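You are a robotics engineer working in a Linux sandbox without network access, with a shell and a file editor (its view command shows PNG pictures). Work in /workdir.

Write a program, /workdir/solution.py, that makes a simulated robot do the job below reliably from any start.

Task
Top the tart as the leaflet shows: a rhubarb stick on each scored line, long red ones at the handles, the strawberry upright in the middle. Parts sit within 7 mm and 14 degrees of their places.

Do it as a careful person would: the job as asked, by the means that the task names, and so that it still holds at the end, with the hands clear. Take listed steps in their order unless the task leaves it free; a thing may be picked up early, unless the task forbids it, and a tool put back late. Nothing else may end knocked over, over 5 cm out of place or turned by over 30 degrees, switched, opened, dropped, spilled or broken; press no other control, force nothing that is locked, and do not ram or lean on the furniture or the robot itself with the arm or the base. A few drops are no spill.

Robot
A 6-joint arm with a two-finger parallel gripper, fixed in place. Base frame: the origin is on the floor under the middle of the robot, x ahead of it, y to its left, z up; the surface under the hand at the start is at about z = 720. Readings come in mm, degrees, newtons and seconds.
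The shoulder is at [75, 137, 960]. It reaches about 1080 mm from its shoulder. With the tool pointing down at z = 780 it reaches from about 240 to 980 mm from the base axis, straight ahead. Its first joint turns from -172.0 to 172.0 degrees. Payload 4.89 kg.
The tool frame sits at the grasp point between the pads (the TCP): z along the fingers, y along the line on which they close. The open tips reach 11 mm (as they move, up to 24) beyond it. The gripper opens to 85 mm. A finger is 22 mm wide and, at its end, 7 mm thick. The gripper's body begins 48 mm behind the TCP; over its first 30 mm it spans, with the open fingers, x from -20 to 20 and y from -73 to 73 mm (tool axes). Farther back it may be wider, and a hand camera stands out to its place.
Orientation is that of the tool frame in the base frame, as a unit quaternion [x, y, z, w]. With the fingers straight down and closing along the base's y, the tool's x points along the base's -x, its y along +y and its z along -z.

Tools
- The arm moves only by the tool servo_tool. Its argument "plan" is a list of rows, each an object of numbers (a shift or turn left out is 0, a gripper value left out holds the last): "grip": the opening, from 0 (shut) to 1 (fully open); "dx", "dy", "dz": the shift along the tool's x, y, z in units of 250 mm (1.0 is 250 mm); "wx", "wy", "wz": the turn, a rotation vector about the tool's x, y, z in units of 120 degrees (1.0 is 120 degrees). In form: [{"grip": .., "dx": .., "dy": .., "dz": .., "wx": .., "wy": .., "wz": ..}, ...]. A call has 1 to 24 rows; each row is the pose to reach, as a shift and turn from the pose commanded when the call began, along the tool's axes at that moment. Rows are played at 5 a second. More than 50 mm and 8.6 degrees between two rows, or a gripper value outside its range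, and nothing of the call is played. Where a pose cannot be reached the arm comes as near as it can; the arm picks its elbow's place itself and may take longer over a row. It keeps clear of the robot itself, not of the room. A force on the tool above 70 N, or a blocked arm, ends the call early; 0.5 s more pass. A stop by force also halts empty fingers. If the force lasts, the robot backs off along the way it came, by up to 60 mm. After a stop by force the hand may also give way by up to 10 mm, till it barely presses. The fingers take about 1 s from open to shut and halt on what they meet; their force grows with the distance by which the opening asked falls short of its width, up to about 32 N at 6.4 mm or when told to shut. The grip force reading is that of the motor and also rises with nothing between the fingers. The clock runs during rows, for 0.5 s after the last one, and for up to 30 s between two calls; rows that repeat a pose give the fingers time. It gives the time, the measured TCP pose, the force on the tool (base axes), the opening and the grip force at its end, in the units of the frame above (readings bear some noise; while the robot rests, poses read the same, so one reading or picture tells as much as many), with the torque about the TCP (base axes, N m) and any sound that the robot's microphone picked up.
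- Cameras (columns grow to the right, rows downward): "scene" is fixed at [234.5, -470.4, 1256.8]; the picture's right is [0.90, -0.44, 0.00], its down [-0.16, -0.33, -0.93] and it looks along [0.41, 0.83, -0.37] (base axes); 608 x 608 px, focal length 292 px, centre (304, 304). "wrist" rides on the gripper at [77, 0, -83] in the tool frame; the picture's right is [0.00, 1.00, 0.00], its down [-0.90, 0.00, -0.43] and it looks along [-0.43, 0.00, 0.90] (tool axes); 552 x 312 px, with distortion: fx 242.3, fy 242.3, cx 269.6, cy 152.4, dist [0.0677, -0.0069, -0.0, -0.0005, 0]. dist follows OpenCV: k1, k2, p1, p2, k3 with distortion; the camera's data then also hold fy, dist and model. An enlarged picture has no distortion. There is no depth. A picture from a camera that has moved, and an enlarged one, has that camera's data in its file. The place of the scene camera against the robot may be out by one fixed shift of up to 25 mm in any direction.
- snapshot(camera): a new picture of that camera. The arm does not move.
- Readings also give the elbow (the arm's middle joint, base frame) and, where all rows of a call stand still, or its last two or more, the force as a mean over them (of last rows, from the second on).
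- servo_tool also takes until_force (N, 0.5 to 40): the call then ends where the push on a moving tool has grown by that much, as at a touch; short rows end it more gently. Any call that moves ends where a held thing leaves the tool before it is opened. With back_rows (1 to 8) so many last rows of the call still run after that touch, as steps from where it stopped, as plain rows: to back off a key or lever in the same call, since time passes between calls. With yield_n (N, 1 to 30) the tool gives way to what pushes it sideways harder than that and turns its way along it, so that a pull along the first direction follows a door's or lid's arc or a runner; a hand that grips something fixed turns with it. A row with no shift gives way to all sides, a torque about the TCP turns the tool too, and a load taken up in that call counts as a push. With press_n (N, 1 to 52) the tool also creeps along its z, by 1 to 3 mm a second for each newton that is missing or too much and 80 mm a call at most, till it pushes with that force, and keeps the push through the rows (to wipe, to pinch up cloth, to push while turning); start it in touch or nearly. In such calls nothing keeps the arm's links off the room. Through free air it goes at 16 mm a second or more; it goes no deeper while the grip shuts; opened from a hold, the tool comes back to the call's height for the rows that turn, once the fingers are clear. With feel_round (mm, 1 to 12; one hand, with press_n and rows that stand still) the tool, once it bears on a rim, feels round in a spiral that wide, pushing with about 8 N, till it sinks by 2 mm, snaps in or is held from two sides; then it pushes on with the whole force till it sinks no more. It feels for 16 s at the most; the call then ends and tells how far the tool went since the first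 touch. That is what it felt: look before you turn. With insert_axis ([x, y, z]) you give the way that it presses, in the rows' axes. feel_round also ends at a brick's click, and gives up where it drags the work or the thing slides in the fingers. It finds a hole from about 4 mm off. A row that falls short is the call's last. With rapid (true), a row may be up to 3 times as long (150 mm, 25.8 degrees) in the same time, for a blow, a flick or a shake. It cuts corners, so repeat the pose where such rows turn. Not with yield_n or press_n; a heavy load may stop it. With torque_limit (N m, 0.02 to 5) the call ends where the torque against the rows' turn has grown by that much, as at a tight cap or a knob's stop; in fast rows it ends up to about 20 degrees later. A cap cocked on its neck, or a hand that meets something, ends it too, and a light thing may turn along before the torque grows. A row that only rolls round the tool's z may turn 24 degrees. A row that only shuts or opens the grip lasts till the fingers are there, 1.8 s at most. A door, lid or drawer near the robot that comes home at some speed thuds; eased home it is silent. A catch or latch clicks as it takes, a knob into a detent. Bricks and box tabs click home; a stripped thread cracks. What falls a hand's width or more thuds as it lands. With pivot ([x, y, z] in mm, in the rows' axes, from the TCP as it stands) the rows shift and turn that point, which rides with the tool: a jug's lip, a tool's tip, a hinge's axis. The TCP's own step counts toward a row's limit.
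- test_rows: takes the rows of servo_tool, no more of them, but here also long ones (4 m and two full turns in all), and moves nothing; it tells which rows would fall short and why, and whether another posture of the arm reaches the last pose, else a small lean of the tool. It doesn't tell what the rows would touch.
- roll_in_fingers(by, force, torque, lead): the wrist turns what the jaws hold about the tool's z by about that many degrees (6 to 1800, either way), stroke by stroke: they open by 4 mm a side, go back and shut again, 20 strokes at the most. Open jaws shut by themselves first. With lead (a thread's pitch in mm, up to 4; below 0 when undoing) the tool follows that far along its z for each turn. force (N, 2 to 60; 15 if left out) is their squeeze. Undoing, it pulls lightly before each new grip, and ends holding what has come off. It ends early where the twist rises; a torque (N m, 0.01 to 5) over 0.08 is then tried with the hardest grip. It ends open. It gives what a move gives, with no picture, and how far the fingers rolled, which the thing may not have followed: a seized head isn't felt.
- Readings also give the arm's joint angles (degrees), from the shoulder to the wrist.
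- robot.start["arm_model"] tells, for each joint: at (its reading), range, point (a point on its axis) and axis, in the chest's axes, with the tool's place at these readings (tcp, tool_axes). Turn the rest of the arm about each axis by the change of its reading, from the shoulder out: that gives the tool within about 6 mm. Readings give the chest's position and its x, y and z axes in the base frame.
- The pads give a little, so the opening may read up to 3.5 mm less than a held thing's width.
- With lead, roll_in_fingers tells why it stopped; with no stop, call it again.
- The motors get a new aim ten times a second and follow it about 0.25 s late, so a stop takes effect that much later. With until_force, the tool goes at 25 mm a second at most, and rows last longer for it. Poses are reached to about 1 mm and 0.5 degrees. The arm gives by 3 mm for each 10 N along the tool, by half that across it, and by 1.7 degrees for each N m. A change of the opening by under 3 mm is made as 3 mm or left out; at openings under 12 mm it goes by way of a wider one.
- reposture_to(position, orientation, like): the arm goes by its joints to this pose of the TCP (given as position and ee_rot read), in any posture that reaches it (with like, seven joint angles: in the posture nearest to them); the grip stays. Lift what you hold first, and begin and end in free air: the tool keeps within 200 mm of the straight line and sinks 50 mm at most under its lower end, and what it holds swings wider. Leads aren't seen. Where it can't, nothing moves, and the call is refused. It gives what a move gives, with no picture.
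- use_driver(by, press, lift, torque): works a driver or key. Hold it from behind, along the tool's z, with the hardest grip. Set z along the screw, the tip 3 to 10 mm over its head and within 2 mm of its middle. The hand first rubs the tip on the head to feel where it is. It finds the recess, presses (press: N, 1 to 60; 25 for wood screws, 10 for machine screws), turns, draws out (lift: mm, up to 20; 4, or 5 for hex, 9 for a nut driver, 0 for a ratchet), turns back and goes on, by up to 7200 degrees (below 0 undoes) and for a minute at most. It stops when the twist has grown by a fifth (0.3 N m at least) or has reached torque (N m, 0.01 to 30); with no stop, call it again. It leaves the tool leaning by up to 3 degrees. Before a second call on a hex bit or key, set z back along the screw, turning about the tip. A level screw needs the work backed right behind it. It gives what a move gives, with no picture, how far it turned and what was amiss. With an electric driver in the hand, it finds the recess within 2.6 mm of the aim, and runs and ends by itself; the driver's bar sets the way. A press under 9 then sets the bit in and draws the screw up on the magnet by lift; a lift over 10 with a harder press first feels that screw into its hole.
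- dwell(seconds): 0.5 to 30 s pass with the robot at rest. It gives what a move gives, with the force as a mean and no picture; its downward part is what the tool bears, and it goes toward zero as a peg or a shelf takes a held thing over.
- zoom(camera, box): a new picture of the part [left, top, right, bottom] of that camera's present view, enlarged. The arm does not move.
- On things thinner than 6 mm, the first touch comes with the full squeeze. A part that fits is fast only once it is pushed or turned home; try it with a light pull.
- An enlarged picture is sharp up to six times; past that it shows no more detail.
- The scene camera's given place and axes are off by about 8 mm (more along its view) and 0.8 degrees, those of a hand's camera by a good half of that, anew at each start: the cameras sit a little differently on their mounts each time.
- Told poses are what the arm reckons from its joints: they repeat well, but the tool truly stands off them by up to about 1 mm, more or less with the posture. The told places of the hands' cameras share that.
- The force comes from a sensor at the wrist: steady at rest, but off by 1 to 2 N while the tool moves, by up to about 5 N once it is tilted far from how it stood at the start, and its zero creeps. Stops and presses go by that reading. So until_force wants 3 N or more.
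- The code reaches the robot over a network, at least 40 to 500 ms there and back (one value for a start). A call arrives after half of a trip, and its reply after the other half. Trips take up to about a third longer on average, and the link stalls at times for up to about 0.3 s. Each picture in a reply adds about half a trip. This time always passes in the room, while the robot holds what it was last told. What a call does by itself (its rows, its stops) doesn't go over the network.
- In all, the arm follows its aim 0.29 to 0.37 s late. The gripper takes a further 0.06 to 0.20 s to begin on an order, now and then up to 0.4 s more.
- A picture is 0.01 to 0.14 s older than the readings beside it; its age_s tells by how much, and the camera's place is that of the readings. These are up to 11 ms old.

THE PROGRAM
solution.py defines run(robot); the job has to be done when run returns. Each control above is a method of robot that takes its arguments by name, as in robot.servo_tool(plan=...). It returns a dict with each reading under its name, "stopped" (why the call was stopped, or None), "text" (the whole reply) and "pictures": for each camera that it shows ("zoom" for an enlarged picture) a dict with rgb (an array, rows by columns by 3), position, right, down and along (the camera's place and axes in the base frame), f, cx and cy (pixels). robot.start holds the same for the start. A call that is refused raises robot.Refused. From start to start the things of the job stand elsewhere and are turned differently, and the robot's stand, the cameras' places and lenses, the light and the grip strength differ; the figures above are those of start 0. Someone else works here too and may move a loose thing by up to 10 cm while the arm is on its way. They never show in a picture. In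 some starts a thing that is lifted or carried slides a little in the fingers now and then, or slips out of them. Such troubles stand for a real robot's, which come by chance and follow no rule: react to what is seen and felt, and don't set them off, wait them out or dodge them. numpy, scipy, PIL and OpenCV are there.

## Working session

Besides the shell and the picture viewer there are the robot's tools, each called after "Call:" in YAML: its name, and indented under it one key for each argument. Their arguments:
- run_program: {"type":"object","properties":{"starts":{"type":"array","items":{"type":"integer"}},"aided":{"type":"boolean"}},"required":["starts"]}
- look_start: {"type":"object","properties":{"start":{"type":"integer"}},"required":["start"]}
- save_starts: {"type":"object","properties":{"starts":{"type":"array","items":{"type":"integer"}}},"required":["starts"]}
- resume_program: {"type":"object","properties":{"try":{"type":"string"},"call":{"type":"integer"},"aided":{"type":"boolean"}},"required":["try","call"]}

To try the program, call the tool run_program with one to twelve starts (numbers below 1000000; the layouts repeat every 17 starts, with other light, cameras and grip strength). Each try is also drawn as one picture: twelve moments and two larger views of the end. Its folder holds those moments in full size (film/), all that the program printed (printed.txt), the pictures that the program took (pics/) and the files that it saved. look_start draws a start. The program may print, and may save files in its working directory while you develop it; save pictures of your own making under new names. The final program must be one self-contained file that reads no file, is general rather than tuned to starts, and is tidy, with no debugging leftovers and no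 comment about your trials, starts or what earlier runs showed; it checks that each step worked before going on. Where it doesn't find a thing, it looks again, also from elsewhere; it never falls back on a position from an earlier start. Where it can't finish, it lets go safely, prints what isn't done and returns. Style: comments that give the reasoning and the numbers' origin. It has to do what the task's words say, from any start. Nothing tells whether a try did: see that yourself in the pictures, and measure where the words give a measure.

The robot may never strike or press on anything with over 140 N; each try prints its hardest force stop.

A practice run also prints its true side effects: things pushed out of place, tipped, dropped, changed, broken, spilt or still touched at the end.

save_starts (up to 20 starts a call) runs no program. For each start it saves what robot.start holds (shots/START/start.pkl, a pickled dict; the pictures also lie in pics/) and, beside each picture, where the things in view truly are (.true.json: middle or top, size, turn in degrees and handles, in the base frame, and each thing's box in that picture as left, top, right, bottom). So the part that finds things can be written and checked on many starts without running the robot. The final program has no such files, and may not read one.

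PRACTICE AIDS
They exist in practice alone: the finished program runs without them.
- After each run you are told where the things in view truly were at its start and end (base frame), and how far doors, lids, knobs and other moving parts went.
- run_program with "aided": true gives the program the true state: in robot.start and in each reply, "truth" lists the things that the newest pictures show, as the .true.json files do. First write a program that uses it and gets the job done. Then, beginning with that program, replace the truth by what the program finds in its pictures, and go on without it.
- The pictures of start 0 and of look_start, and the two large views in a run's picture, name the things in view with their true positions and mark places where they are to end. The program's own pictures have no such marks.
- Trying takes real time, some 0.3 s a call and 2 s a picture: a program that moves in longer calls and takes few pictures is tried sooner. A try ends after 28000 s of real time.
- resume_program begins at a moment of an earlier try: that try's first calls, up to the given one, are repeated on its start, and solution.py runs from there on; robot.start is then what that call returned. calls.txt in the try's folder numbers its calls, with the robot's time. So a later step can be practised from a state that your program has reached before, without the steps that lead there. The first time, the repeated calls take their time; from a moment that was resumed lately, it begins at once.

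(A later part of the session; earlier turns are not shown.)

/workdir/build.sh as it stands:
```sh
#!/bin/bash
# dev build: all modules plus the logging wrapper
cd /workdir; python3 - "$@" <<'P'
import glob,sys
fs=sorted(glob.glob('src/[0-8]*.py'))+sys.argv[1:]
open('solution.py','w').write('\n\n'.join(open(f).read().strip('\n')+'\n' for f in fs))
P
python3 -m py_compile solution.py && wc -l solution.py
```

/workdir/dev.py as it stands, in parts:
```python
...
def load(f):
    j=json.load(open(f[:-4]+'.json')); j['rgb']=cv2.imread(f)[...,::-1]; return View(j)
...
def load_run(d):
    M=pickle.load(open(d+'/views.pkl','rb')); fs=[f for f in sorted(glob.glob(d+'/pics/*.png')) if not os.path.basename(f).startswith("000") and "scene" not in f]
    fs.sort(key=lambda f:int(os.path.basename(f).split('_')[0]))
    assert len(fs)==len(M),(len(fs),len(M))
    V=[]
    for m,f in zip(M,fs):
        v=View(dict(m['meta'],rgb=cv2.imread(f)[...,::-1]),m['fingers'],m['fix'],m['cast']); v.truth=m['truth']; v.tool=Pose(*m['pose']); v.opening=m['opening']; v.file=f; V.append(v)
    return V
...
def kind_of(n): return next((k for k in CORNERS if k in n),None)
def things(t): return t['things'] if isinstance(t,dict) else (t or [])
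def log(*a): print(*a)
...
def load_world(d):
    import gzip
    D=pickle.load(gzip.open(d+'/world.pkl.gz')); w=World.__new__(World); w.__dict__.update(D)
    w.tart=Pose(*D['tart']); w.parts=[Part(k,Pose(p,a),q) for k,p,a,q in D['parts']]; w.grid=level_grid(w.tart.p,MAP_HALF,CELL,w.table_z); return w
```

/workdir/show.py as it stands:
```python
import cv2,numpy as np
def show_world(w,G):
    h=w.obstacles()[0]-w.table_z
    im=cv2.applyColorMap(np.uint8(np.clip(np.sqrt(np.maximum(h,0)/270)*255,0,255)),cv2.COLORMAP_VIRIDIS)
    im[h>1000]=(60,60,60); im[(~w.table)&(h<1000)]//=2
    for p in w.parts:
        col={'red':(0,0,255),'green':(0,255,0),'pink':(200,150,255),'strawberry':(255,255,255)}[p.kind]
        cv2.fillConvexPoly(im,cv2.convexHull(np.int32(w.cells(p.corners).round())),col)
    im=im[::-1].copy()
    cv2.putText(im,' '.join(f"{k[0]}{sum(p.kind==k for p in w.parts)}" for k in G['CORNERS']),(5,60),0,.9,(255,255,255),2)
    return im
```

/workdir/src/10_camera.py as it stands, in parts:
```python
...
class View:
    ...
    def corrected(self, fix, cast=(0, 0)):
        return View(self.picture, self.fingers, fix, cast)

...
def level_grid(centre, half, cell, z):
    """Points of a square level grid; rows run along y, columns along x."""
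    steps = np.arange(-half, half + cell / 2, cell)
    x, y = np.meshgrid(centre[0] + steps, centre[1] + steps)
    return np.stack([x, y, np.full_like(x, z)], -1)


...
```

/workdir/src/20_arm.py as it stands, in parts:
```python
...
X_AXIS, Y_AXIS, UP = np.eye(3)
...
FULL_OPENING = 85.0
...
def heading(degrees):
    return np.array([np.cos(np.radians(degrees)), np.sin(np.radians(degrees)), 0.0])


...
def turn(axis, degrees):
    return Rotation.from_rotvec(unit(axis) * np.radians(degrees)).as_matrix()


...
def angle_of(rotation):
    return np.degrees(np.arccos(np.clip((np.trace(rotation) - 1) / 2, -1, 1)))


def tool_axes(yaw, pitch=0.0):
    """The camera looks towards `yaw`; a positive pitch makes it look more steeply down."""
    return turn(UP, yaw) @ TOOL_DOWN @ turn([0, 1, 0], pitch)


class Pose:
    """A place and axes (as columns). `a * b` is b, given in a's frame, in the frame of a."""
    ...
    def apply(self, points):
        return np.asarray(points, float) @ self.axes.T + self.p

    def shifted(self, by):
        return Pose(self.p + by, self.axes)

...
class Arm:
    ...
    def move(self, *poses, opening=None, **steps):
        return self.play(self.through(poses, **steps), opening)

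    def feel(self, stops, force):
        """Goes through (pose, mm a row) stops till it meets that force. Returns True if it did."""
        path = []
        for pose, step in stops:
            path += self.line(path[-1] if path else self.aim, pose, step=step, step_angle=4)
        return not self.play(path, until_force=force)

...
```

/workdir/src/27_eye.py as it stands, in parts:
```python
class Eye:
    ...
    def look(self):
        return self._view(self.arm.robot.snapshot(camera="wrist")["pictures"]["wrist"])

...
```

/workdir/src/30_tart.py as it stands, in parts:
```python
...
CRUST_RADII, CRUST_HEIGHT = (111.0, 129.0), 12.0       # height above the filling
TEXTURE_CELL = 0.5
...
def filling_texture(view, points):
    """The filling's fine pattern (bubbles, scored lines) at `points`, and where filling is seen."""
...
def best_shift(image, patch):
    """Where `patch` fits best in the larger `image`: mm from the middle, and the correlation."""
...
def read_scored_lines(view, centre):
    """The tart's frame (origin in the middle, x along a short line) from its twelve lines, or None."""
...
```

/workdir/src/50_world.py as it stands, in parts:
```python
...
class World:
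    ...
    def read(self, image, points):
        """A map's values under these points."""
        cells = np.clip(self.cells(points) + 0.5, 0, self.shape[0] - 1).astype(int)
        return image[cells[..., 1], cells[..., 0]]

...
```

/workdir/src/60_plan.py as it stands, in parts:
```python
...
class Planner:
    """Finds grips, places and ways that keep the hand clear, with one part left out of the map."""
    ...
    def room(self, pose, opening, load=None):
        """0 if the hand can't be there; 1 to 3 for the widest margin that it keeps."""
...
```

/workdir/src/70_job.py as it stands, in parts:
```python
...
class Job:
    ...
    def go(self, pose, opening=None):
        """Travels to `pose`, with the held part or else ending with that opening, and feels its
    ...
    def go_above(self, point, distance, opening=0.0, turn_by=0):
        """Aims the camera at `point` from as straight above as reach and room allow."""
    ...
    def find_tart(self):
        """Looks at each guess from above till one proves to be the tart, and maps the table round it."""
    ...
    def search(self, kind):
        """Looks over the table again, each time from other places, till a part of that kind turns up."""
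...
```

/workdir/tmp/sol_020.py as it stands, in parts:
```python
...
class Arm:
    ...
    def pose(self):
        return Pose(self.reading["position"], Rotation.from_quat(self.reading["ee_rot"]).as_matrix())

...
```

```bash
cd /workdir && sed -n '/^\[71[0-9]s/,/^\[805s/p' runs/030_start59/log.txt | cut -c1-170 | grep -v "check.*off \[[012]\.[0-9] " | head -40; cat > ends.py <<'E'
import sys
from PIL import Image
fs=[d+'/film.png' for d in sys.argv[1:]]
ims=[Image.open(f).crop((640,615,1280,985)) for f in fs]
W=Image.new('RGB',(640*3,370*((len(ims)+2)//3)))
for i,im in enumerate(ims): W.paste(im,(640*(i%3),370*(i//3)))
W.save('tmp/a.png')
E
python3 ends.py runs/030_start{52,55,56,57,59,60,62,63,66}
```

```text
[712s c327 v100] slot green 270 try 2 part green [448.5 360.8 730.1] 0.8
[717s c329 v101]   fit green 1 0.9 [450.1 359.7 728.2] y-121 p0 r0 | TRUE d[ 0.9 -1.7 -0.2] dyaw 1 tilt 0 cert 12.1 cover [0.96]
[719s c331 v102]   fit green 2 0.89 [450.  359.6 728.2] y-120 p-0 r0 | TRUE d[ 1.  -1.6 -0.2] dyaw 0 tilt 0 cert 26.2 cover [0.95, 0.92]
[719s c331 v102]   plan final 0.5 w 19 31 lean 0 in hand [ 0.   0.  20.6] goal [552.9 611.  750.2] y-135 p0 r0
[725s c333 v102]   gripped 18.2 16.9 width 18.6 [0.4, 0.3, 0.4] off [-0.7  0.1 -0.1]
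[729s c335 v102]   stopped: stopped in row 9: the held thing left the tool; the commanded pose is now the measured one [508.0, 536.3, 837.4]
[729s c335 v102]   travel stopped [508.  536.3 837.4] [0.5, 0.0, 0.4]
[729s c335 v102]   lost at [508.  536.3 837.4] 13.2
[729s c335 v102] inspect
[731s c339 v105]   check green 150 0.72 off [1.  0.7] | TRUE d[ 0.1 -1.6 -0.2] dyaw -1 tilt 0
[731s c340 v106]   check red 0 0.84 off [1.  0.2] | TRUE d[ 0.4 -0.5 -0.2] dyaw 0 tilt 0
[731s c341 v107]   check red 300 0.73 off [1.  0.3] | TRUE d[-0.1 -0.9 -0.2] dyaw -0 tilt 0
[736s c344 v109] slot red 120 try 2 part green [484.2 469.3 750.2] 0.85
[744s c346 v110]   fit green 1 0.53 [487.6 473.2 762.2] y-121 p-0 r-0 | TRUE d[-1.6  0.8  3.8] dyaw -1 tilt 1 cert 15.4 cover [0.99]
[746s c348 v111]   fit green 2 0.69 [485.6 474.6 766. ] y-122 p0 r-0 | TRUE d[ 0.4 -0.6 -0. ] dyaw -0 tilt 1 cert 32.1 cover [0.98, 0.91]
[746s c348 v111]   plan final 0.5 w 19 31 lean 0 in hand [ 0.   0.  20.6] goal [552.9 611.  750.2] y-135 p0 r0
[753s c350 v111]   gripped 18.2 17.6 width 18.6 [0.5, 0.1, 0.5] off [-0.3  0.  -0.2]
[757s c353 v112]   in hand 0.7 [0.6 0.2 0. ] [ 0. -0. -0.] | TRUE d[ 0.6 -0.3 -0.4] dyaw 0 tilt 1
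[762s c354 v112]   touch [ 0.5 -0.5  0. ]
[765s c357 v113] slot red 120 try 3 part red [472.6 472.8 750.2] 0.81
[768s c359 v114]   fit red 1 0.64 [473.  473.6 750.2] y76 p-0 r0 | TRUE d[ 0.  -1.6 -0.2] dyaw -1 tilt 0 cert 9.0 cover [0.86]
[770s c361 v115]   fit red 2 0.55 [473.  473.5 750.2] y76 p-0 r-0 | TRUE d[ 0.  -1.5 -0.2] dyaw -1 tilt 0 cert 20.1 cover [0.87, 0.86]
[770s c361 v115]   in place already
[770s c361 v115] slot green 330 try 1 part green [139.5 680.2 736.2] 0.86
[775s c363 v116]   fit green 1 0.71 [139.1 680.6 736.2] y135 p0 r0 | TRUE d[ 0.9 -0.6 -0.2] dyaw 0 tilt 0 cert 9.9 cover [0.9]
[779s c365 v117]   fit green 2 0.78 [138.9 680.4 736.2] y-45 p-0 r-0 | TRUE d[ 1.1 -0.4 -0.2] dyaw 0 tilt 0 cert 20.9 cover [0.89, 0.89]
[779s c365 v117]   plan final 1.6 w 19 31 lean 10 in hand [ 0.  -0.  20.6] goal [473.3 632.5 750.2] y105 p0 r0
[786s c367 v117]   gripped 18.5 15.3 width 18.6 [0.3, 0.0, 0.8] off [ 0.2 -1.8  0.1]
[796s c371 v118]   in hand 0.42 [0.1 0.1 0.1] [-0.   0.2 -0. ] | TRUE d[-1.3  0.9 -0. ] dyaw -1 tilt 1
[802s c372 v118]   touch [ 0.7 -0.8 -0.3]
```

View /workdir/tmp/a.png

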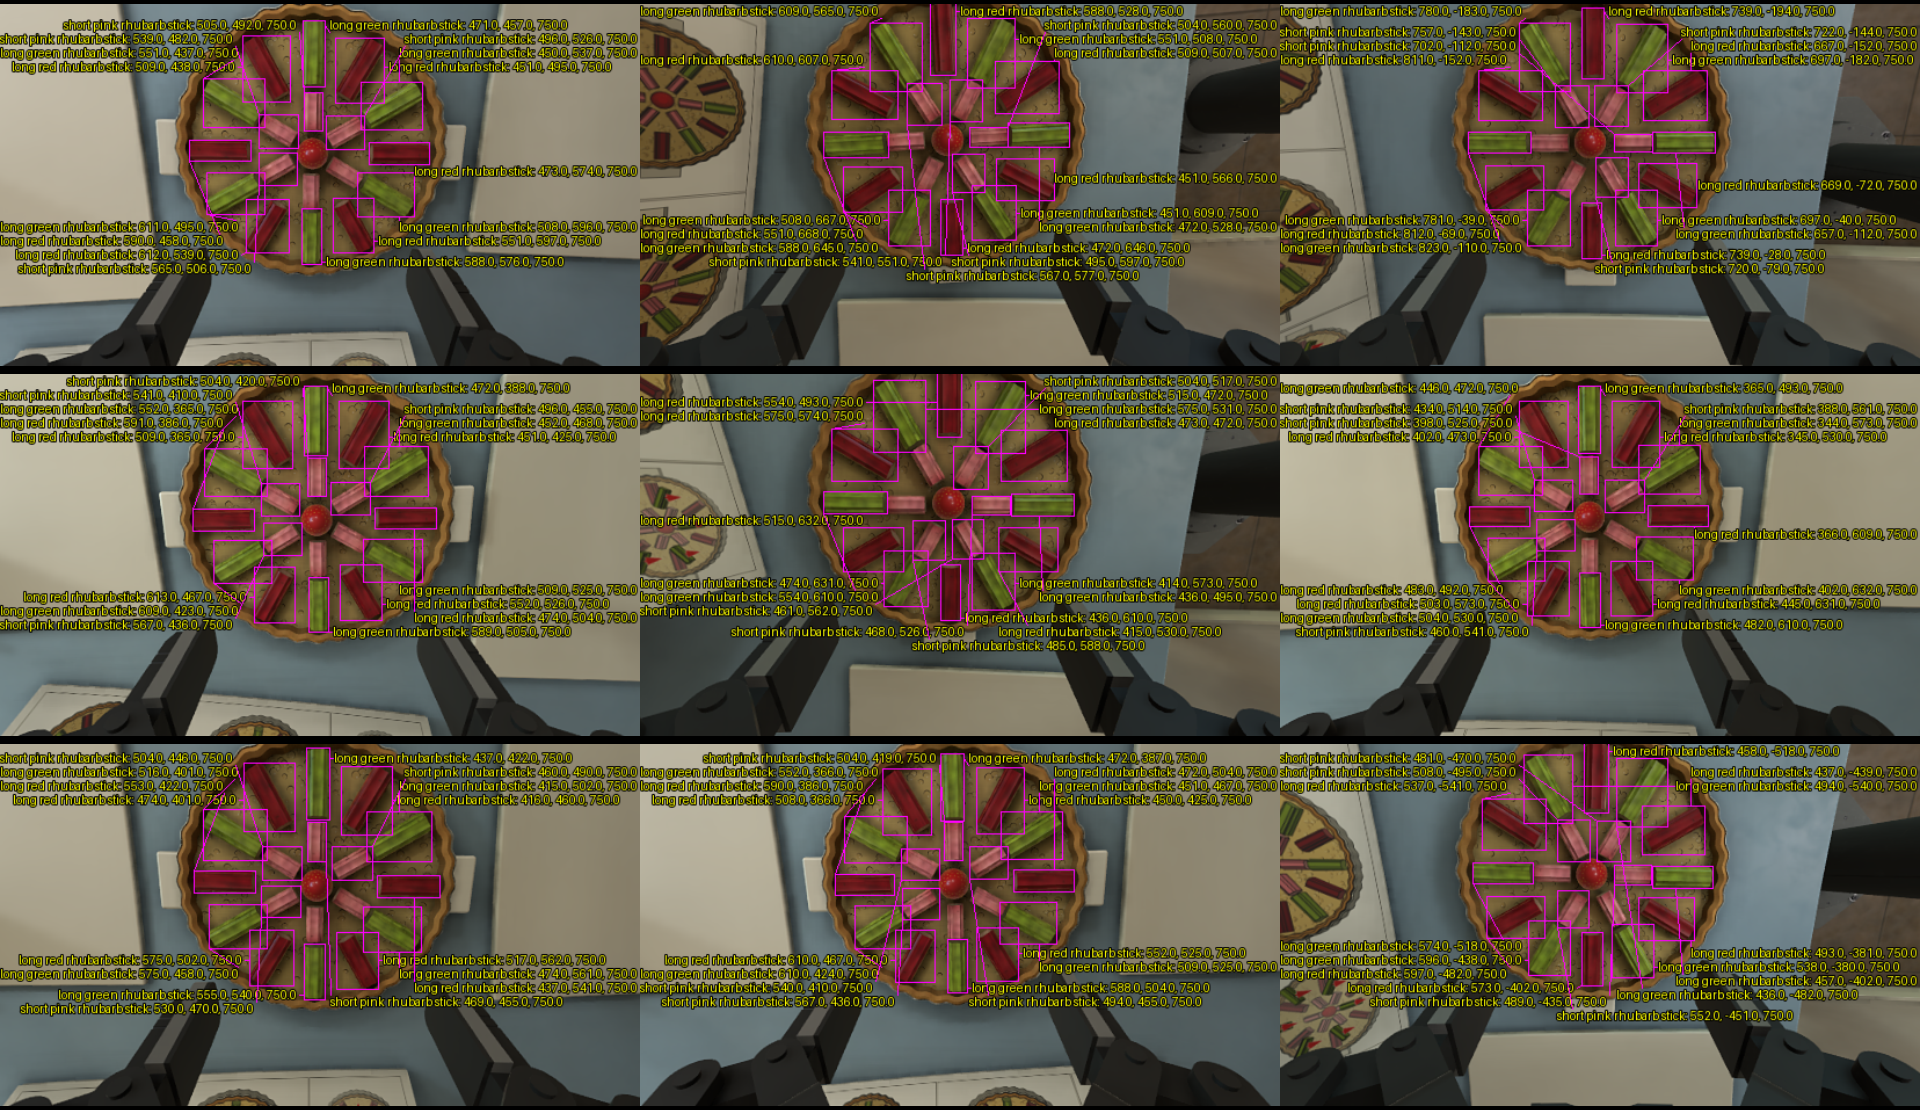

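```bash
cd /workdir && cat > t18.py <<'E'
from dev import *
import collections
names=collections.Counter()
for d in sorted(glob.glob('runs/02[4-9]_*')+glob.glob('runs/030_*')):
    if not os.path.exists(d+'/world.pkl.gz'): continue
    M=pickle.load(open(d+'/views.pkl','rb')); tr=collections.defaultdict(list)
    for i,m in enumerate(M):
        for t in things(m['truth']):
            names[t['name']]+=1
            if kind_of(t['name']) is None: tr[t['name']].append((i,tuple(np.round(t['centre'],0)),round(t.get('yaw',0))))
    out=[]
    for n,l in tr.items():
        P=sorted({x[1:] for x in l})
        if 'tart' in n or 'board' in n or 'dish' in n: out.append((n,len(P)))
    L=open(d+'/log.txt').read()
    print(d[5:],out,'gone:',L.count('gone or other'))
print(names)
print(things(M[5]['truth'])[-1])
E
python3 t18.py
```

```text
024_start17 [('tart dish', 1)] gone: 0
024_start18 [] gone: 0
024_start19 [('tart dish', 1), ('pastry board', 1)] gone: 0
024_start32 [] gone: 0
025_start20 [] gone: 0
025_start21 [] gone: 0
025_start22 [] gone: 0
025_start23 [] gone: 0
025_start24 [] gone: 1
025_start25 [('pastry board', 2), ('tart dish', 1)] gone: 0
026_start24 [] gone: 0
026_start26 [('pastry board', 2), ('tart dish', 1)] gone: 0
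026_start27 [] gone: 0
026_start29 [] gone: 0
026_start31 [('tart dish', 1), ('pastry board', 2)] gone: 0
026_start33 [] gone: 0
028_start41 [] gone: 0
029_start28 [('tart dish', 1), ('pastry board', 1)] gone: 0
029_start30 [('pastry board', 2), ('tart dish', 1)] gone: 0
029_start44 [('pastry board', 1)] gone: 0
029_start48 [] gone: 0
029_start50 [] gone: 0
029_start54 [] gone: 0
030_start52 [] gone: 0
030_start55 [('pastry board', 2), ('tart dish', 1)] gone: 0
030_start56 [] gone: 0
030_start57 [] gone: 0
030_start59 [('pastry board', 2), ('tart dish', 1)] gone: 0
030_start60 [] gone: 0
030_start62 [] gone: 0
030_start63 [('tart dish', 1), ('pastry board', 2)] gone: 0
030_start66 [] gone: 0
Counter({'long red rhubarb stick': 21934, 'long green rhubarb stick': 21317, 'short pink rhubarb stick': 15712, 'strawberry': 385, 'pastry board': 112, 'tart dish': 101, 'end panel': 48, 'leaflet': 21, 'chalk sign': 17, 'short divider': 2, 'panel stand': 2, 'locking knob': 2})
{'name': 'short pink rhubarb stick', 'centre': [349.0, -742.0, 736.0], 'size': [32.0, 16.0, 16.0], 'yaw': 12.0, 'tilt': 0, 'foot_top_z': [728.0, 744.0]}
```

```bash
cd /workdir && cat > t18.py <<'E'
from dev import *
import re
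for d in sorted(glob.glob('runs/02[4-9]_*')+glob.glob('runs/030_*')):
    if not os.path.exists(d+'/world.pkl.gz'): continue
    M=pickle.load(open(d+'/views.pkl','rb')); w=load_world(d); L=open(d+'/log.txt').read()
    goals=[np.array(m.split()[:2],float) for m in re.findall(r'plan stage.*goal \[([^\]]*)\]',L)]
    lost=[int(x) for x in re.findall(r'v(\d+)\]   lost',L)]
    known=[(p.kind,p.pose.p[:2],12) for p in w.parts]; ev=[]
    for i,m in enumerate(M):
        for t in things(m['truth']):
            k=kind_of(t['name']); c=np.array(t['centre'])
            if not k or c[2]>745 or np.linalg.norm(c[:2]-w.tart.p[:2])<115: continue
            if any(np.linalg.norm(c[:2]-g)<15 for g in goals): continue
            if not any(kk==k and np.linalg.norm(c[:2]-p)<r for kk,p,r in known):
                ev.append((i,k,c[:2].astype(int).tolist())); known.append((k,c[:2],5))
    print(d[5:],ev,'lost',lost)
E
python3 t18.py; grep -h -B1 -A4 "gone or other" runs/025_start24/log.txt | cut -c1-150
```

```text
024_start17 [(31, 'pink', [740, 270])] lost []
024_start18 [] lost []
024_start19 [] lost []
024_start32 [] lost []
025_start20 [(59, 'red', [744, 341])] lost []
025_start21 [] lost []
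025_start22 [] lost []
025_start23 [] lost []
025_start24 [] lost []
025_start25 [] lost [94]
026_start24 [] lost [40]
026_start26 [] lost []
026_start27 [(18, 'pink', [260, 490])] lost []
026_start29 [] lost []
026_start31 [(0, 'red', [519, 110]), (0, 'green', [515, 192])] lost []
026_start33 [(57, 'red', [569, 261])] lost []
028_start41 [] lost []
029_start28 [(84, 'green', [810, 388]), (85, 'green', [830, 386]), (102, 'green', [206, 565])] lost [102]
029_start30 [] lost []
029_start44 [] lost []
029_start48 [] lost []
029_start50 [] lost []
029_start54 [] lost []
030_start52 [(19, 'pink', [357, 443])] lost []
030_start55 [] lost []
030_start56 [] lost []
030_start57 [(33, 'pink', [760, 250])] lost []
030_start59 [(15, 'strawberry', [448, 310])] lost [102]
030_start60 [] lost [36]
030_start62 [(27, 'pink', [266, 431]), (28, 'pink', [282, 425]), (100, 'green', [159, 565])] lost [100]
030_start63 [(99, 'green', [331, 558])] lost [99]
030_start66 [] lost []
[676s c225 v89] slot pink 330 try 10 part pink [722.  100.3 736.1] 0.73
[693s c227 v90]   gone or other kind
[699s c229 v91] slot red 0 try 1 part red [432.9 511.9 728.1] 0.73
[704s c231 v92]   fit red 1 0.75 [435.6 513.7 736.1] y39 p0 r0 | TRUE d[-0.6 -1.7 -4.1] dyaw -0 tilt 34 cert 0.6 cover [0.87]
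[708s c233 v93]   fit red 2 0.89 [433.9 512.2 730.9] y39 p-1 r33 | TRUE d[ 1.1 -0.2  1.1] dyaw -0 tilt 34 cert 14.9 cover [0.89, 0.94]
[708s c233 v93]   plan stage 11.1 w 50 62 lean 1 in hand [ 4.  -0.  20.4] goal [528.4 216.3 730.1] y30 p0 r15
```

```bash
cd /workdir && cat > src/91_test.py <<'E'
def _only(self):
    self.find_tart(); arm = self.arm; t = self.world.tart
    # beside the dish on the robot's side, clear of loose parts
    for a in (0, 20, -20, 35, -35):
        d = heading(self.facing + a)
        pose = Pose(t.p - 160 * d + 30 * UP, tool_axes(self.facing + a))
        if Planner(arm, self.world).room(pose, 0) >= 2: break
    self.go(pose.shifted(60 * UP), 0); arm.feel([(pose, 5)], 5)
    self.eye.look(); log('before', [x for x in (_STATE['truth']['things'] if isinstance(_STATE['truth'], dict) else _STATE['truth']) if 'dish' in x['name']])
    for f in (5, 12):
        hit = arm.feel([(pose.shifted(38 * d), 1.5)], f); log('push', f, hit, (arm.pose.p - pose.p) @ d, arm.reading['force'])
    arm.move(pose, pose.shifted(60 * UP), step=10)
    self.go_above(t.p, 250, FULL_OPENING)
    log('tart before', t.p, 'after', read_scored_lines(self.eye.look(), t.p).p)
    self.slots = []
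Job.run = _only
E
./build.sh src/90_dev.py src/91_test.py
```

```text
1862 solution.py
```

Call:
run_program:
  starts: [55]
  aided: true

```text
start 55: the program ran to its end; ended at 95 s after 36 calls; force stops 0; side effects: none; picture: runs/032_start55/film.png
truly, at the start (base frame, mm): long red rhubarb stick middle [444.0, 777.0, 736.0], turned 107.0 degrees; long green rhubarb stick middle [154.0, 751.0, 728.0], turned 42.0 degrees; long red rhubarb stick middle [534.0, 320.0, 736.0], turned 13.0 degrees; long green rhubarb stick middle [396.0, 825.0, 736.0], turned 33.0 degrees; long red rhubarb stick middle [377.0, 892.0, 736.0], turned 84.0 degrees; long green rhubarb stick middle [714.0, 303.0, 736.0], turned -44.0 degrees; long red rhubarb stick middle [673.0, 385.0, 736.0], turned 94.0 degrees; long green rhubarb stick middle [315.0, 813.0, 736.0], turned 75.0 degrees; long red rhubarb stick middle [673.0, 269.0, 736.0], turned 91.0 degrees; long green rhubarb stick middle [614.0, 309.0, 736.0], turned 58.0 degrees; long red rhubarb stick middle [396.0, 709.0, 736.0], turned -81.0 degrees; long green rhubarb stick middle [772.0, 448.0, 736.0], turned -45.0 degrees; short pink rhubarb stick middle [317.0, 672.0, 736.0], turned 175.0 degrees; short pink rhubarb stick middle [609.0, 402.0, 736.0], turned 20.0 degrees; short pink rhubarb stick middle [759.0, 522.0, 734.0], turned -137.0 degrees; short pink rhubarb stick middle [280.0, 744.0, 736.0], turned -172.0 degrees
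truly, at the end (base frame, mm): long red rhubarb stick middle [444.0, 777.0, 736.0], turned 107.0 degrees; long red rhubarb stick middle [534.0, 320.0, 736.0], turned 13.0 degrees; long green rhubarb stick middle [396.0, 825.0, 736.0], turned 33.0 degrees; long red rhubarb stick middle [377.0, 892.0, 736.0], turned 84.0 degrees; long green rhubarb stick middle [714.0, 303.0, 736.0], turned -44.0 degrees; long red rhubarb stick middle [673.0, 385.0, 736.0], turned 94.0 degrees; long red rhubarb stick middle [673.0, 269.0, 736.0], turned 91.0 degrees; long green rhubarb stick middle [614.0, 309.0, 736.0], turned 58.0 degrees; long red rhubarb stick middle [396.0, 709.0, 736.0], turned -81.0 degrees; long green rhubarb stick middle [772.0, 448.0, 736.0], turned -45.0 degrees; short pink rhubarb stick middle [317.0, 672.0, 736.0], turned 175.0 degrees; short pink rhubarb stick middle [609.0, 402.0, 736.0], turned 20.0 degrees; short pink rhubarb stick middle [759.0, 522.0, 734.0], turned -137.0 degrees; short pink rhubarb stick middle [280.0, 744.0, 736.0], turned -172.0 degrees; tart dish middle [540.0, 595.0, 736.0], turned -45.0 degrees; leaflet middle [694.0, 847.0, 853.0], turned -59.0 degrees
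Not done: everything
clock 95.0 calls 36 views 16 cpu 27
```

```bash
cd /workdir && cut -c1-250 runs/032_*/log.txt
```

```text
[61s c28 v14] calibrated [0.2 2.5 2.5] [0.16, 0.83, 0.19] 0.1 7 6 tart [529.6 587.4 741.8] 134.9
[61s c28 v14] parts {'strawberry': 1, 'pink': 6, 'red': 6, 'green': 6}
[82s c31 v15] before [{'name': 'tart dish', 'centre': [530.0, 587.0, 736.0], 'size': [286.0, 250.0, 33.0], 'yaw': -45.0, 'tilt': 0, 'foot_top_z': [720.0, 753.0]}]
[86s c32 v15] push 5 True 23.927188783303226 [-0.5, -0.1, -0.5]
[89s c33 v15] push 12 False 36.637381332339736 [-5.2, -4.5, 0.8]
[95s c36 v16] tart before [529.6 587.4 741.8] after [538.8 595.7 741.8]
[95s c36 v16] drift [0.7 1.1 1.7]
```

```bash
cd /workdir && cat >> src/30_tart.py <<'E'


def filling_pattern(views, tart):
    """The pattern of the bare filling in the tart's own frame, by which it is known again."""
    points = tart.apply(level_grid((0, 0), CRUST_RADII[0], TEXTURE_CELL, 0))
    textures, seen = np.sum([filling_texture(view, points) for view in views], 0)
    return np.float32(textures / np.maximum(seen, 1))


def match_pattern(view, pattern, tart, reach, angles=(0,)):
    """The tart's frame, up to `reach` mm from `tart` and turned by one of `angles`, at which the
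    filling in the picture best fits its pattern. Returns their correlation as well."""
    def match(angle):
        frame = Pose(tart.p, turn(UP, angle) @ tart.axes)
        texture, seen = filling_texture(view, frame.apply(level_grid((0, 0), CRUST_RADII[0] + reach, TEXTURE_CELL, 0)))
        shift, score = best_shift(texture, pattern)
        share = np.clip(seen.sum() / np.count_nonzero(pattern), 0.005, 1)       # what is hidden doesn't count against it
        return Pose(frame.apply(np.r_[shift, 0]), frame.axes), score / np.sqrt(share)

    return max(map(match, angles), key=lambda found: found[1])
E
cat > t19.py <<'E'
from dev import *
import re
rng=np.random.default_rng(0)
for d in sorted(glob.glob('runs/029_*')+glob.glob('runs/030_*')+glob.glob('runs/025_*')):
    if not os.path.exists(d+'/world.pkl.gz'): continue
    V=load_run(d); w=load_world(d); L=open(d+'/log.txt').read()
    n=int(re.search(r'v(\d+)\] calibrated',L).group(1))
    close=[v.corrected(V[-1].fix,V[-1].cast) for v in V[n-6:n]]
    pat=filling_pattern(close,w.tart)
    Lq=L[:L.index('inspect')]
    idx=sorted({int(i)-1 for i in re.findall(r'v(\d+)\]   check',Lq)})
    good=[];bad=[];sh=[]
    for i in idx:
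        f,s=match_pattern(V[i],pat,w.tart,4); good.append(s); sh.append(np.linalg.norm(f.p-w.tart.p))
        bad.append(match_pattern(V[i],pat,w.tart.shifted(rng.uniform(8,60)*heading(rng.uniform(0,360))),4)[1])
    j=int(re.findall(r'v(\d+)\] inspect',L)[-1]); t0=time.time()
    off=Pose(w.tart.p+70*heading(rng.uniform(0,360)),turn(UP,21)@w.tart.axes)
    f,s=match_pattern(V[j],pat,off,110,np.arange(-45,46,2)); f,s2=match_pattern(V[j],pat,f,4,np.arange(-1.5,1.6,.25))
    s3=match_pattern(V[j],pat,off,110,np.arange(-10,46,2))[1]
    print(d[5:],'good',np.percentile(good,[0,10,50]),'bad',np.percentile(bad,[50,100]),'shift',np.percentile(sh,[50,100]),'| whole',round(s,2),round(s2,2),round(s3,2),(f.p-w.tart.p)[:2],round(angle_of(f.axes@w.tart.axes.T),2),round(time.time()-t0,1))
E
python3 t19.py
```

```text
025_start20 good [0.33 0.43 0.6 ] bad [0.05 0.11] shift [0.26 0.66] | whole 0.59 0.61 0.24 [0.09 0.22] 0.0 16.3
025_start21 good [0.36 0.44 0.59] bad [0.06 0.1 ] shift [0.24 0.52] | whole 0.59 0.63 0.22 [-0.18  0.08] 0.0 15.9
025_start22 good [0.4  0.47 0.61] bad [0.05 0.11] shift [0.42 0.69] | whole 0.58 0.6 0.22 [ 0.19 -0.04] 0.0 13.0
025_start23 good [0.38 0.39 0.61] bad [0.06 0.1 ] shift [0.32 0.59] | whole 0.6 0.61 0.22 [-0.01 -0.02] 0.0 14.2
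025_start24 good [0.3  0.43 0.65] bad [0.06 0.12] shift [0.52 0.98] | whole 0.64 0.65 0.19 [ 0.18 -0.22] 0.0 14.1
025_start25 good [0.39 0.46 0.65] bad [0.06 0.1 ] shift [0.26 0.46] | whole 0.61 0.63 0.19 [ 0.05 -0.11] 0.0 14.5
029_start28 good [0.4  0.45 0.63] bad [0.07 0.11] shift [0.57 0.78] | whole 0.61 0.62 0.19 [ 0.15 -0.08] 0.0 15.5
029_start30 good [0.35 0.42 0.6 ] bad [0.06 0.13] shift [0.49 0.99] | whole 0.58 0.6 0.22 [ 0.01 -0.06] 0.0 15.4
029_start44 good [0.25 0.38 0.56] bad [0.05 0.08] shift [0.33 0.69] | whole 0.59 0.6 0.24 [-0.22 -0.26] 0.0 13.3
029_start48 good [0.43 0.48 0.62] bad [0.07 0.1 ] shift [0.36 0.69] | whole 0.61 0.62 0.22 [-0.05 -0.26] 0.0 14.0
029_start50 good [0.35 0.46 0.6 ] bad [0.07 0.14] shift [0.28 0.68] | whole 0.6 0.61 0.23 [ 0.26 -0.13] 0.0 14.9
029_start54 good [0.36 0.46 0.61] bad [0.06 0.08] shift [0.39 0.73] | whole 0.61 0.62 0.23 [-0.09  0.15] 0.0 12.2
030_start52 good [0.38 0.45 0.6 ] bad [0.05 0.12] shift [0.32 0.85] | whole 0.59 0.6 0.23 [-0.36  0.34] 0.0 13.8
030_start55 good [0.37 0.43 0.61] bad [0.06 0.12] shift [0.22 0.88] | whole 0.61 0.62 0.2 [0.05 0.01] 0.0 16.3
030_start56 good [0.41 0.46 0.63] bad [0.07 0.12] shift [0.73 1.22] | whole 0.62 0.63 0.22 [-0.01  0.24] 0.0 13.8
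030_start57 good [0.31 0.33 0.53] bad [0.05 0.12] shift [0.2  0.61] | whole 0.56 0.56 0.27 [ 0.01 -0.16] 0.0 13.7
030_start59 good [0.39 0.53 0.65] bad [0.06 0.11] shift [0.23 0.53] | whole 0.59 0.61 0.19 [0.1  0.04] 0.0 14.9
030_start60 good [0.35 0.46 0.6 ] bad [0.06 0.1 ] shift [0.72 1.47] | whole 0.6 0.61 0.21 [ 0.25 -0.27] 0.0 12.0
030_start62 good [0.39 0.45 0.64] bad [0.06 0.09] shift [0.35 0.59] | whole 0.64 0.65 0.22 [-0.    0.07] 0.0 11.8
030_start63 good [0.26 0.38 0.57] bad [0.07 0.1 ] shift [0.24 0.53] | whole 0.59 0.6 0.24 [-0.07  0.52] 0.0 13.7
030_start66 good [0.37 0.42 0.64] bad [0.07 0.17] shift [0.34 0.62] | whole 0.61 0.64 0.22 [0.32 0.12] 0.0 13.3
```

```bash
cd /workdir && ls && cat build.sh && wc -l src/*.py && cat src/00_head.py src/10_camera.py src/20_arm.py
```

```text
__pycache__
build.sh
dev.py
ends.py
ev.sh
ex1.py
explore_base.py
mkdata.py
mont.py
pics
runs
sheet.py
shots
show.py
solution.py
src
start0
t1.py
t10.py
t11.py
t12.py
t13.py
t14.py
t15.py
t16.py
t17.py
t18.py
t19.py
t2.py
t3.py
t4.py
t5.py
t6.py
t7.py
t8.py
t9.py
t_cal.py
t_col.py
t_fit.py
t_hand.py
t_rad.py
t_scene.py
t_world.py
t_world0.py
t_wrist.py
tmp
xs.py
#!/bin/bash
# dev build: all modules plus the logging wrapper
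cd /workdir; python3 - "$@" <<'P'
import glob,sys
fs=sorted(glob.glob('src/[0-8]*.py'))+sys.argv[1:]
open('solution.py','w').write('\n\n'.join(open(f).read().strip('\n')+'\n' for f in fs))
P
python3 -m py_compile solution.py && wc -l solution.py
   11 src/00_head.py
   91 src/10_camera.py
  173 src/20_arm.py
   50 src/25_hand.py
   44 src/27_eye.py
  172 src/30_tart.py
  307 src/40_parts.py
  263 src/50_world.py
  186 src/60_plan.py
  498 src/70_job.py
   52 src/90_dev.py
   16 src/91_test.py
 1863 total
from contextlib import suppress
from functools import cached_property, lru_cache
from itertools import combinations, groupby, product

import cv2
import numpy as np
from scipy import ndimage
from scipy.optimize import least_squares, minimize
from scipy.signal import find_peaks
from scipy.spatial.transform import Rotation

# --------------------------------------------------------------------------- pictures

class View:
    """A picture with its camera.

    `fingers` are the convex pieces of the hand that stand in the picture. `fix` is the
    camera's mounting error, a shift (mm) and a rotation vector in its own axes, and `cast`
    its colour cast; both are measured once the tart has been found."""

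    def __init__(self, picture, fingers=(), fix=None, cast=(0, 0)):
        self.picture, self.fingers, self.fix, self.cast = picture, fingers, fix, cast
        self.rgb = np.ascontiguousarray(picture["rgb"])
        self.height, self.width = self.rgb.shape[:2]
        self.f = np.array([picture["f"], picture.get("fy", picture["f"])], float)
        self.centre = np.array([picture["cx"], picture["cy"]], float)
        self.dist = picture.get("dist")
        told = np.column_stack([picture["right"], picture["down"], picture["along"]])
        self.axes = Rotation.from_matrix(told).as_matrix()
        self.position = np.array(picture["position"], float)
        if fix is not None:
            self.position = self.position + self.axes @ fix[:3]
            self.axes = self.axes @ Rotation.from_rotvec(fix[3:]).as_matrix()

    def corrected(self, fix, cast=(0, 0)):
        return View(self.picture, self.fingers, fix, cast)

    @cached_property
    def colour(self):
        """log(R/G), log(G/B) and log brightness. Shade leaves the first two alone and a
        colour cast only adds a constant to them."""
        logs = np.log(cv2.GaussianBlur(self.rgb.astype(np.float32), (0, 0), 0.7) + 6)
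        return (logs[..., 0] - logs[..., 1] - np.float32(self.cast[0]),
                logs[..., 1] - logs[..., 2] - np.float32(self.cast[1]), logs.mean(-1))

    @cached_property
    def clear(self):
        """The pixels that the fingers don't hide. They are some 100 mm from the lens, and
        may seem 8 mm off their place until the mounting error is known."""
        hidden = np.zeros((self.height, self.width), np.uint8)
        margin = int((8 if self.fix is None else 1.2) * self.f[0] / 100) + 1
        for corners in self.fingers:
            hull = cv2.convexHull(np.round(self.project(corners)).astype(np.int32))
            cv2.fillConvexPoly(hidden, hull, 1)
            cv2.polylines(hidden, [hull], True, 1, 2 * margin)
        return hidden == 0

    def _lens(self, xy):
        k1, k2, p1, p2, k3 = self.dist
        x, y = xy[..., 0], xy[..., 1]
        r2 = np.minimum(x * x + y * y, 4.0)   # the polynomial folds back far outside the picture
        radial = 1 + r2 * (k1 + r2 * (k2 + r2 * k3))
        return np.stack([x * radial + 2 * p1 * x * y + p2 * (r2 + 2 * x * x),
                         y * radial + p1 * (r2 + 2 * y * y) + 2 * p2 * x * y], -1)

    def project(self, points):
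        """Array coordinates (column, row) of points; far off the picture if behind it."""
        local = (np.asarray(points, float) - self.position) @ self.axes
        xy = local[..., :2] / np.maximum(local[..., 2:], 1e-3)
        if self.dist is not None:
            xy = self._lens(xy)
        return xy * self.f + self.centre - 0.5

    def rays(self, pixels):
        seen = (np.asarray(pixels, float) + 0.5 - self.centre) / self.f
        xy = seen
        if self.dist is not None:
            for _ in range(8):
                xy = xy + seen - self._lens(xy)
        return np.concatenate([xy, np.ones_like(xy[..., :1])], -1) @ self.axes.T

    def on_plane(self, pixels, z):
        """Where the pixels' rays meet the level plane at height z."""
        rays = self.rays(pixels)
        return self.position + rays * ((z - self.position[2]) / np.minimum(rays[..., 2:], -1e-3))

    def sample(self, image, points):
        """`image` (same size as the picture) read at a 2-d array of points; 0 outside."""
        uv = np.clip(self.project(points), -9, 9999).astype(np.float32)
        return cv2.remap(np.asarray(image, np.float32), uv[..., 0], uv[..., 1], cv2.INTER_LINEAR)


def level_grid(centre, half, cell, z):
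    """Points of a square level grid; rows run along y, columns along x."""
    steps = np.arange(-half, half + cell / 2, cell)
    x, y = np.meshgrid(centre[0] + steps, centre[1] + steps)
    return np.stack([x, y, np.full_like(x, z)], -1)


def disc(radius):
    steps = np.arange(-int(radius), int(radius) + 1)
    return (np.hypot(*np.meshgrid(steps, steps)) <= radius + 0.25).astype(np.uint8)
# --------------------------------------------------------------------------- the arm

X_AXIS, Y_AXIS, UP = np.eye(3)
TOOL_DOWN = np.diag([-1.0, 1.0, -1.0])      # fingers down, camera looking towards +x
FULL_OPENING = 85.0


def unit(v):
    return np.asarray(v, float) / max(np.linalg.norm(v), 1e-9)


def heading(degrees):
    return np.array([np.cos(np.radians(degrees)), np.sin(np.radians(degrees)), 0.0])


def bearing(v):
    return np.degrees(np.arctan2(v[1], v[0]))


def wrap(degrees, period=360.0):
    return (degrees + period / 2) % period - period / 2


def turn(axis, degrees):
    return Rotation.from_rotvec(unit(axis) * np.radians(degrees)).as_matrix()


def angle_between(a, b):
    return np.degrees(np.arccos(np.clip(unit(a) @ unit(b), -1, 1)))


def angle_of(rotation):
    return np.degrees(np.arccos(np.clip((np.trace(rotation) - 1) / 2, -1, 1)))


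def tool_axes(yaw, pitch=0.0):
    """The camera looks towards `yaw`; a positive pitch makes it look more steeply down."""
    return turn(UP, yaw) @ TOOL_DOWN @ turn([0, 1, 0], pitch)


class Pose:
    """A place and axes (as columns). `a * b` is b, given in a's frame, in the frame of a."""

    def __init__(self, p, axes):
        self.p, self.axes = np.array(p, float), np.array(axes, float)

    def __mul__(self, other):
        return Pose(self.apply(other.p), self.axes @ other.axes)

    def inverse(self):
        return Pose(-self.p @ self.axes, self.axes.T)

    def apply(self, points):
        return np.asarray(points, float) @ self.axes.T + self.p

    def shifted(self, by):
        return Pose(self.p + by, self.axes)

    def at_height(self, z):
        return Pose([self.p[0], self.p[1], z], self.axes)


def tip_reach(opening):
    """How far the fingertips stand beyond the TCP: 11 mm open, 24 mm shut, on the arc
    of the 57 mm finger links."""
    return np.sqrt(57.15 ** 2 - (opening / 2 - 5.4) ** 2) - 32.8


class Arm:
    """Moves the tool between poses of the base frame and knows what it can reach."""

    def __init__(self, robot):
        self.robot = robot
        self._note(robot.start)
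        self.aim = self.pose
        # Link lengths, from the joints' points: base, shoulder, (unused), elbow, three of the wrist.
        model = robot.start["arm_model"]
        point, axis = np.array(model["point"]), np.array(model["axis"])
        self.shoulder = point[0] + robot.start["chest position"]
        flat = point - np.outer((point - point[0]) @ axis[1], axis[1])
        self.span = np.linalg.norm(flat[3] - flat[1]) + np.linalg.norm(flat[4] - flat[3])
        self.side_step = (point[5] - point[0]) @ axis[1]
        self.wrist_link = abs((point[6] - point[5]) @ axis[5])
        self.hand_length = abs((np.array(model["tcp"]) - point[5]) @ axis[6])

    def _note(self, reading):
        self.reading, self.opening = reading, reading["opening"]
        self.pose = Pose(reading["position"], Rotation.from_quat(reading["ee_rot"]).as_matrix())

    def azimuth(self, p):
        return bearing(np.asarray(p)[:2] - self.shoulder[:2])

    def wrist(self, pose):
        """For a tool pose: the centres of the wrist's three housings, and whether the
        arm gets there in its present posture with some room at every joint."""
        outer = pose.p - self.hand_length * pose.axes[:, 2]
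        radius = max(np.linalg.norm((outer - self.shoulder)[:2]), self.side_step + 1)
        left = heading(self.azimuth(outer) - np.degrees(np.arcsin(self.side_step / radius)) + 90)
        back = np.cross(left, pose.axes[:, 2])
        middle = outer + self.wrist_link * unit(back)
        inner = middle - self.side_step * left
        roll = np.degrees(np.arctan2(back @ pose.axes[:, 1], back @ pose.axes[:, 0]))
        stretch = np.linalg.norm(inner - self.shoulder)
        # A stretched elbow and a wrist with its outer axes in line are singular.
        fine = 330 < stretch < self.span - 15 and abs(roll) < 166 and np.linalg.norm(back) > 0.4
        return np.array([outer, middle, inner]), fine

    def swing_and_roll(self, pose):
        down = pose.axes[:, 2]
        swing = unit(np.cross(-UP, down)) * np.radians(angle_between(-UP, down))
        level = Rotation.from_rotvec(-swing).as_matrix() @ pose.axes
        azimuth = self.azimuth(pose.p)
        # The last joint's dead zone lies half a turn from the arm's own plane, which
        # runs about 12 degrees to the right of the tool.
        return swing, azimuth - 12 + wrap(bearing(-level[:, 0]) - azimuth + 12)

    def line(self, start, end, step=40.0, step_angle=7.5):
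        """Poses along the straight way, easing in and out. The tool rolls the way round
        that keeps the last joint within its range."""
        (swing0, yaw0), (swing1, yaw1) = self.swing_and_roll(start), self.swing_and_roll(end)
        angle = np.hypot(yaw1 - yaw0, np.degrees(np.linalg.norm(swing1 - swing0))) * 1.1
        steps = max(np.linalg.norm(end.p - start.p) / step, angle / step_angle)
        if steps < 0.005:
            return [end]
        speeds = np.array([0.5] + [1.0] * int(np.ceil(max(steps - 0.8, 0))) + [0.3])
        return [Pose(start.p + t * (end.p - start.p),
                     Rotation.from_rotvec(swing0 + t * (swing1 - swing0)).as_matrix()
                     @ tool_axes(yaw0 + t * (yaw1 - yaw0)))
                for t in np.cumsum(speeds) / speeds.sum()]

    def through(self, poses, start=None, **steps):
        path = []
        for pose in poses:
            path += self.line(path[-1] if path else start or self.aim, pose, **steps)
        return path

    def play(self, path, opening=None, **options):
        """Plays a path, 24 rows a call. Returns False if it was stopped or fell short."""
        for first in range(0, len(path), 24):
            rows, part = [], path[first:first + 24]
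            for pose in part:
                step = self.aim.inverse() * pose
                values = np.r_[step.p / 250, Rotation.from_matrix(step.axes).as_rotvec(degrees=True) / 120]
                rows.append(dict(zip(("dx", "dy", "dz", "wx", "wy", "wz"), map(float, values))))
                if opening is not None:
                    rows[-1]["grip"] = float(np.clip(opening / FULL_OPENING, 0, 1))
            self._note(self.robot.servo_tool(plan=rows, **options))
            self.aim = part[-1]
            error = self.aim.inverse() * self.pose
            miss = max(np.linalg.norm(error.p), 2 * angle_of(error.axes))
            if self.reading["stopped"] or miss > 2.5:
                self.aim = self.pose          # the robot, too, goes on from where it got to
            if self.reading["stopped"] or miss > 6:
                return False
        return True

    def rest_at(self, pose):
        """Notes where the tool has come to rest in free air. Rows are steps, so counting the next
        ones from there takes out the millimetre or two by which it misses its aim."""
        self.pose, self.aim = pose, Pose(pose.p, self.aim.axes)

    def move(self, *poses, opening=None, **steps):
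        return self.play(self.through(poses, **steps), opening)

    def feel(self, stops, force):
        """Goes through (pose, mm a row) stops till it meets that force. Returns True if it did."""
        path = []
        for pose, step in stops:
            path += self.line(path[-1] if path else self.aim, pose, step=step, step_angle=4)
        return not self.play(path, until_force=force)

    def set_opening(self, opening):
        self.play([self.aim] * 2, opening)
```

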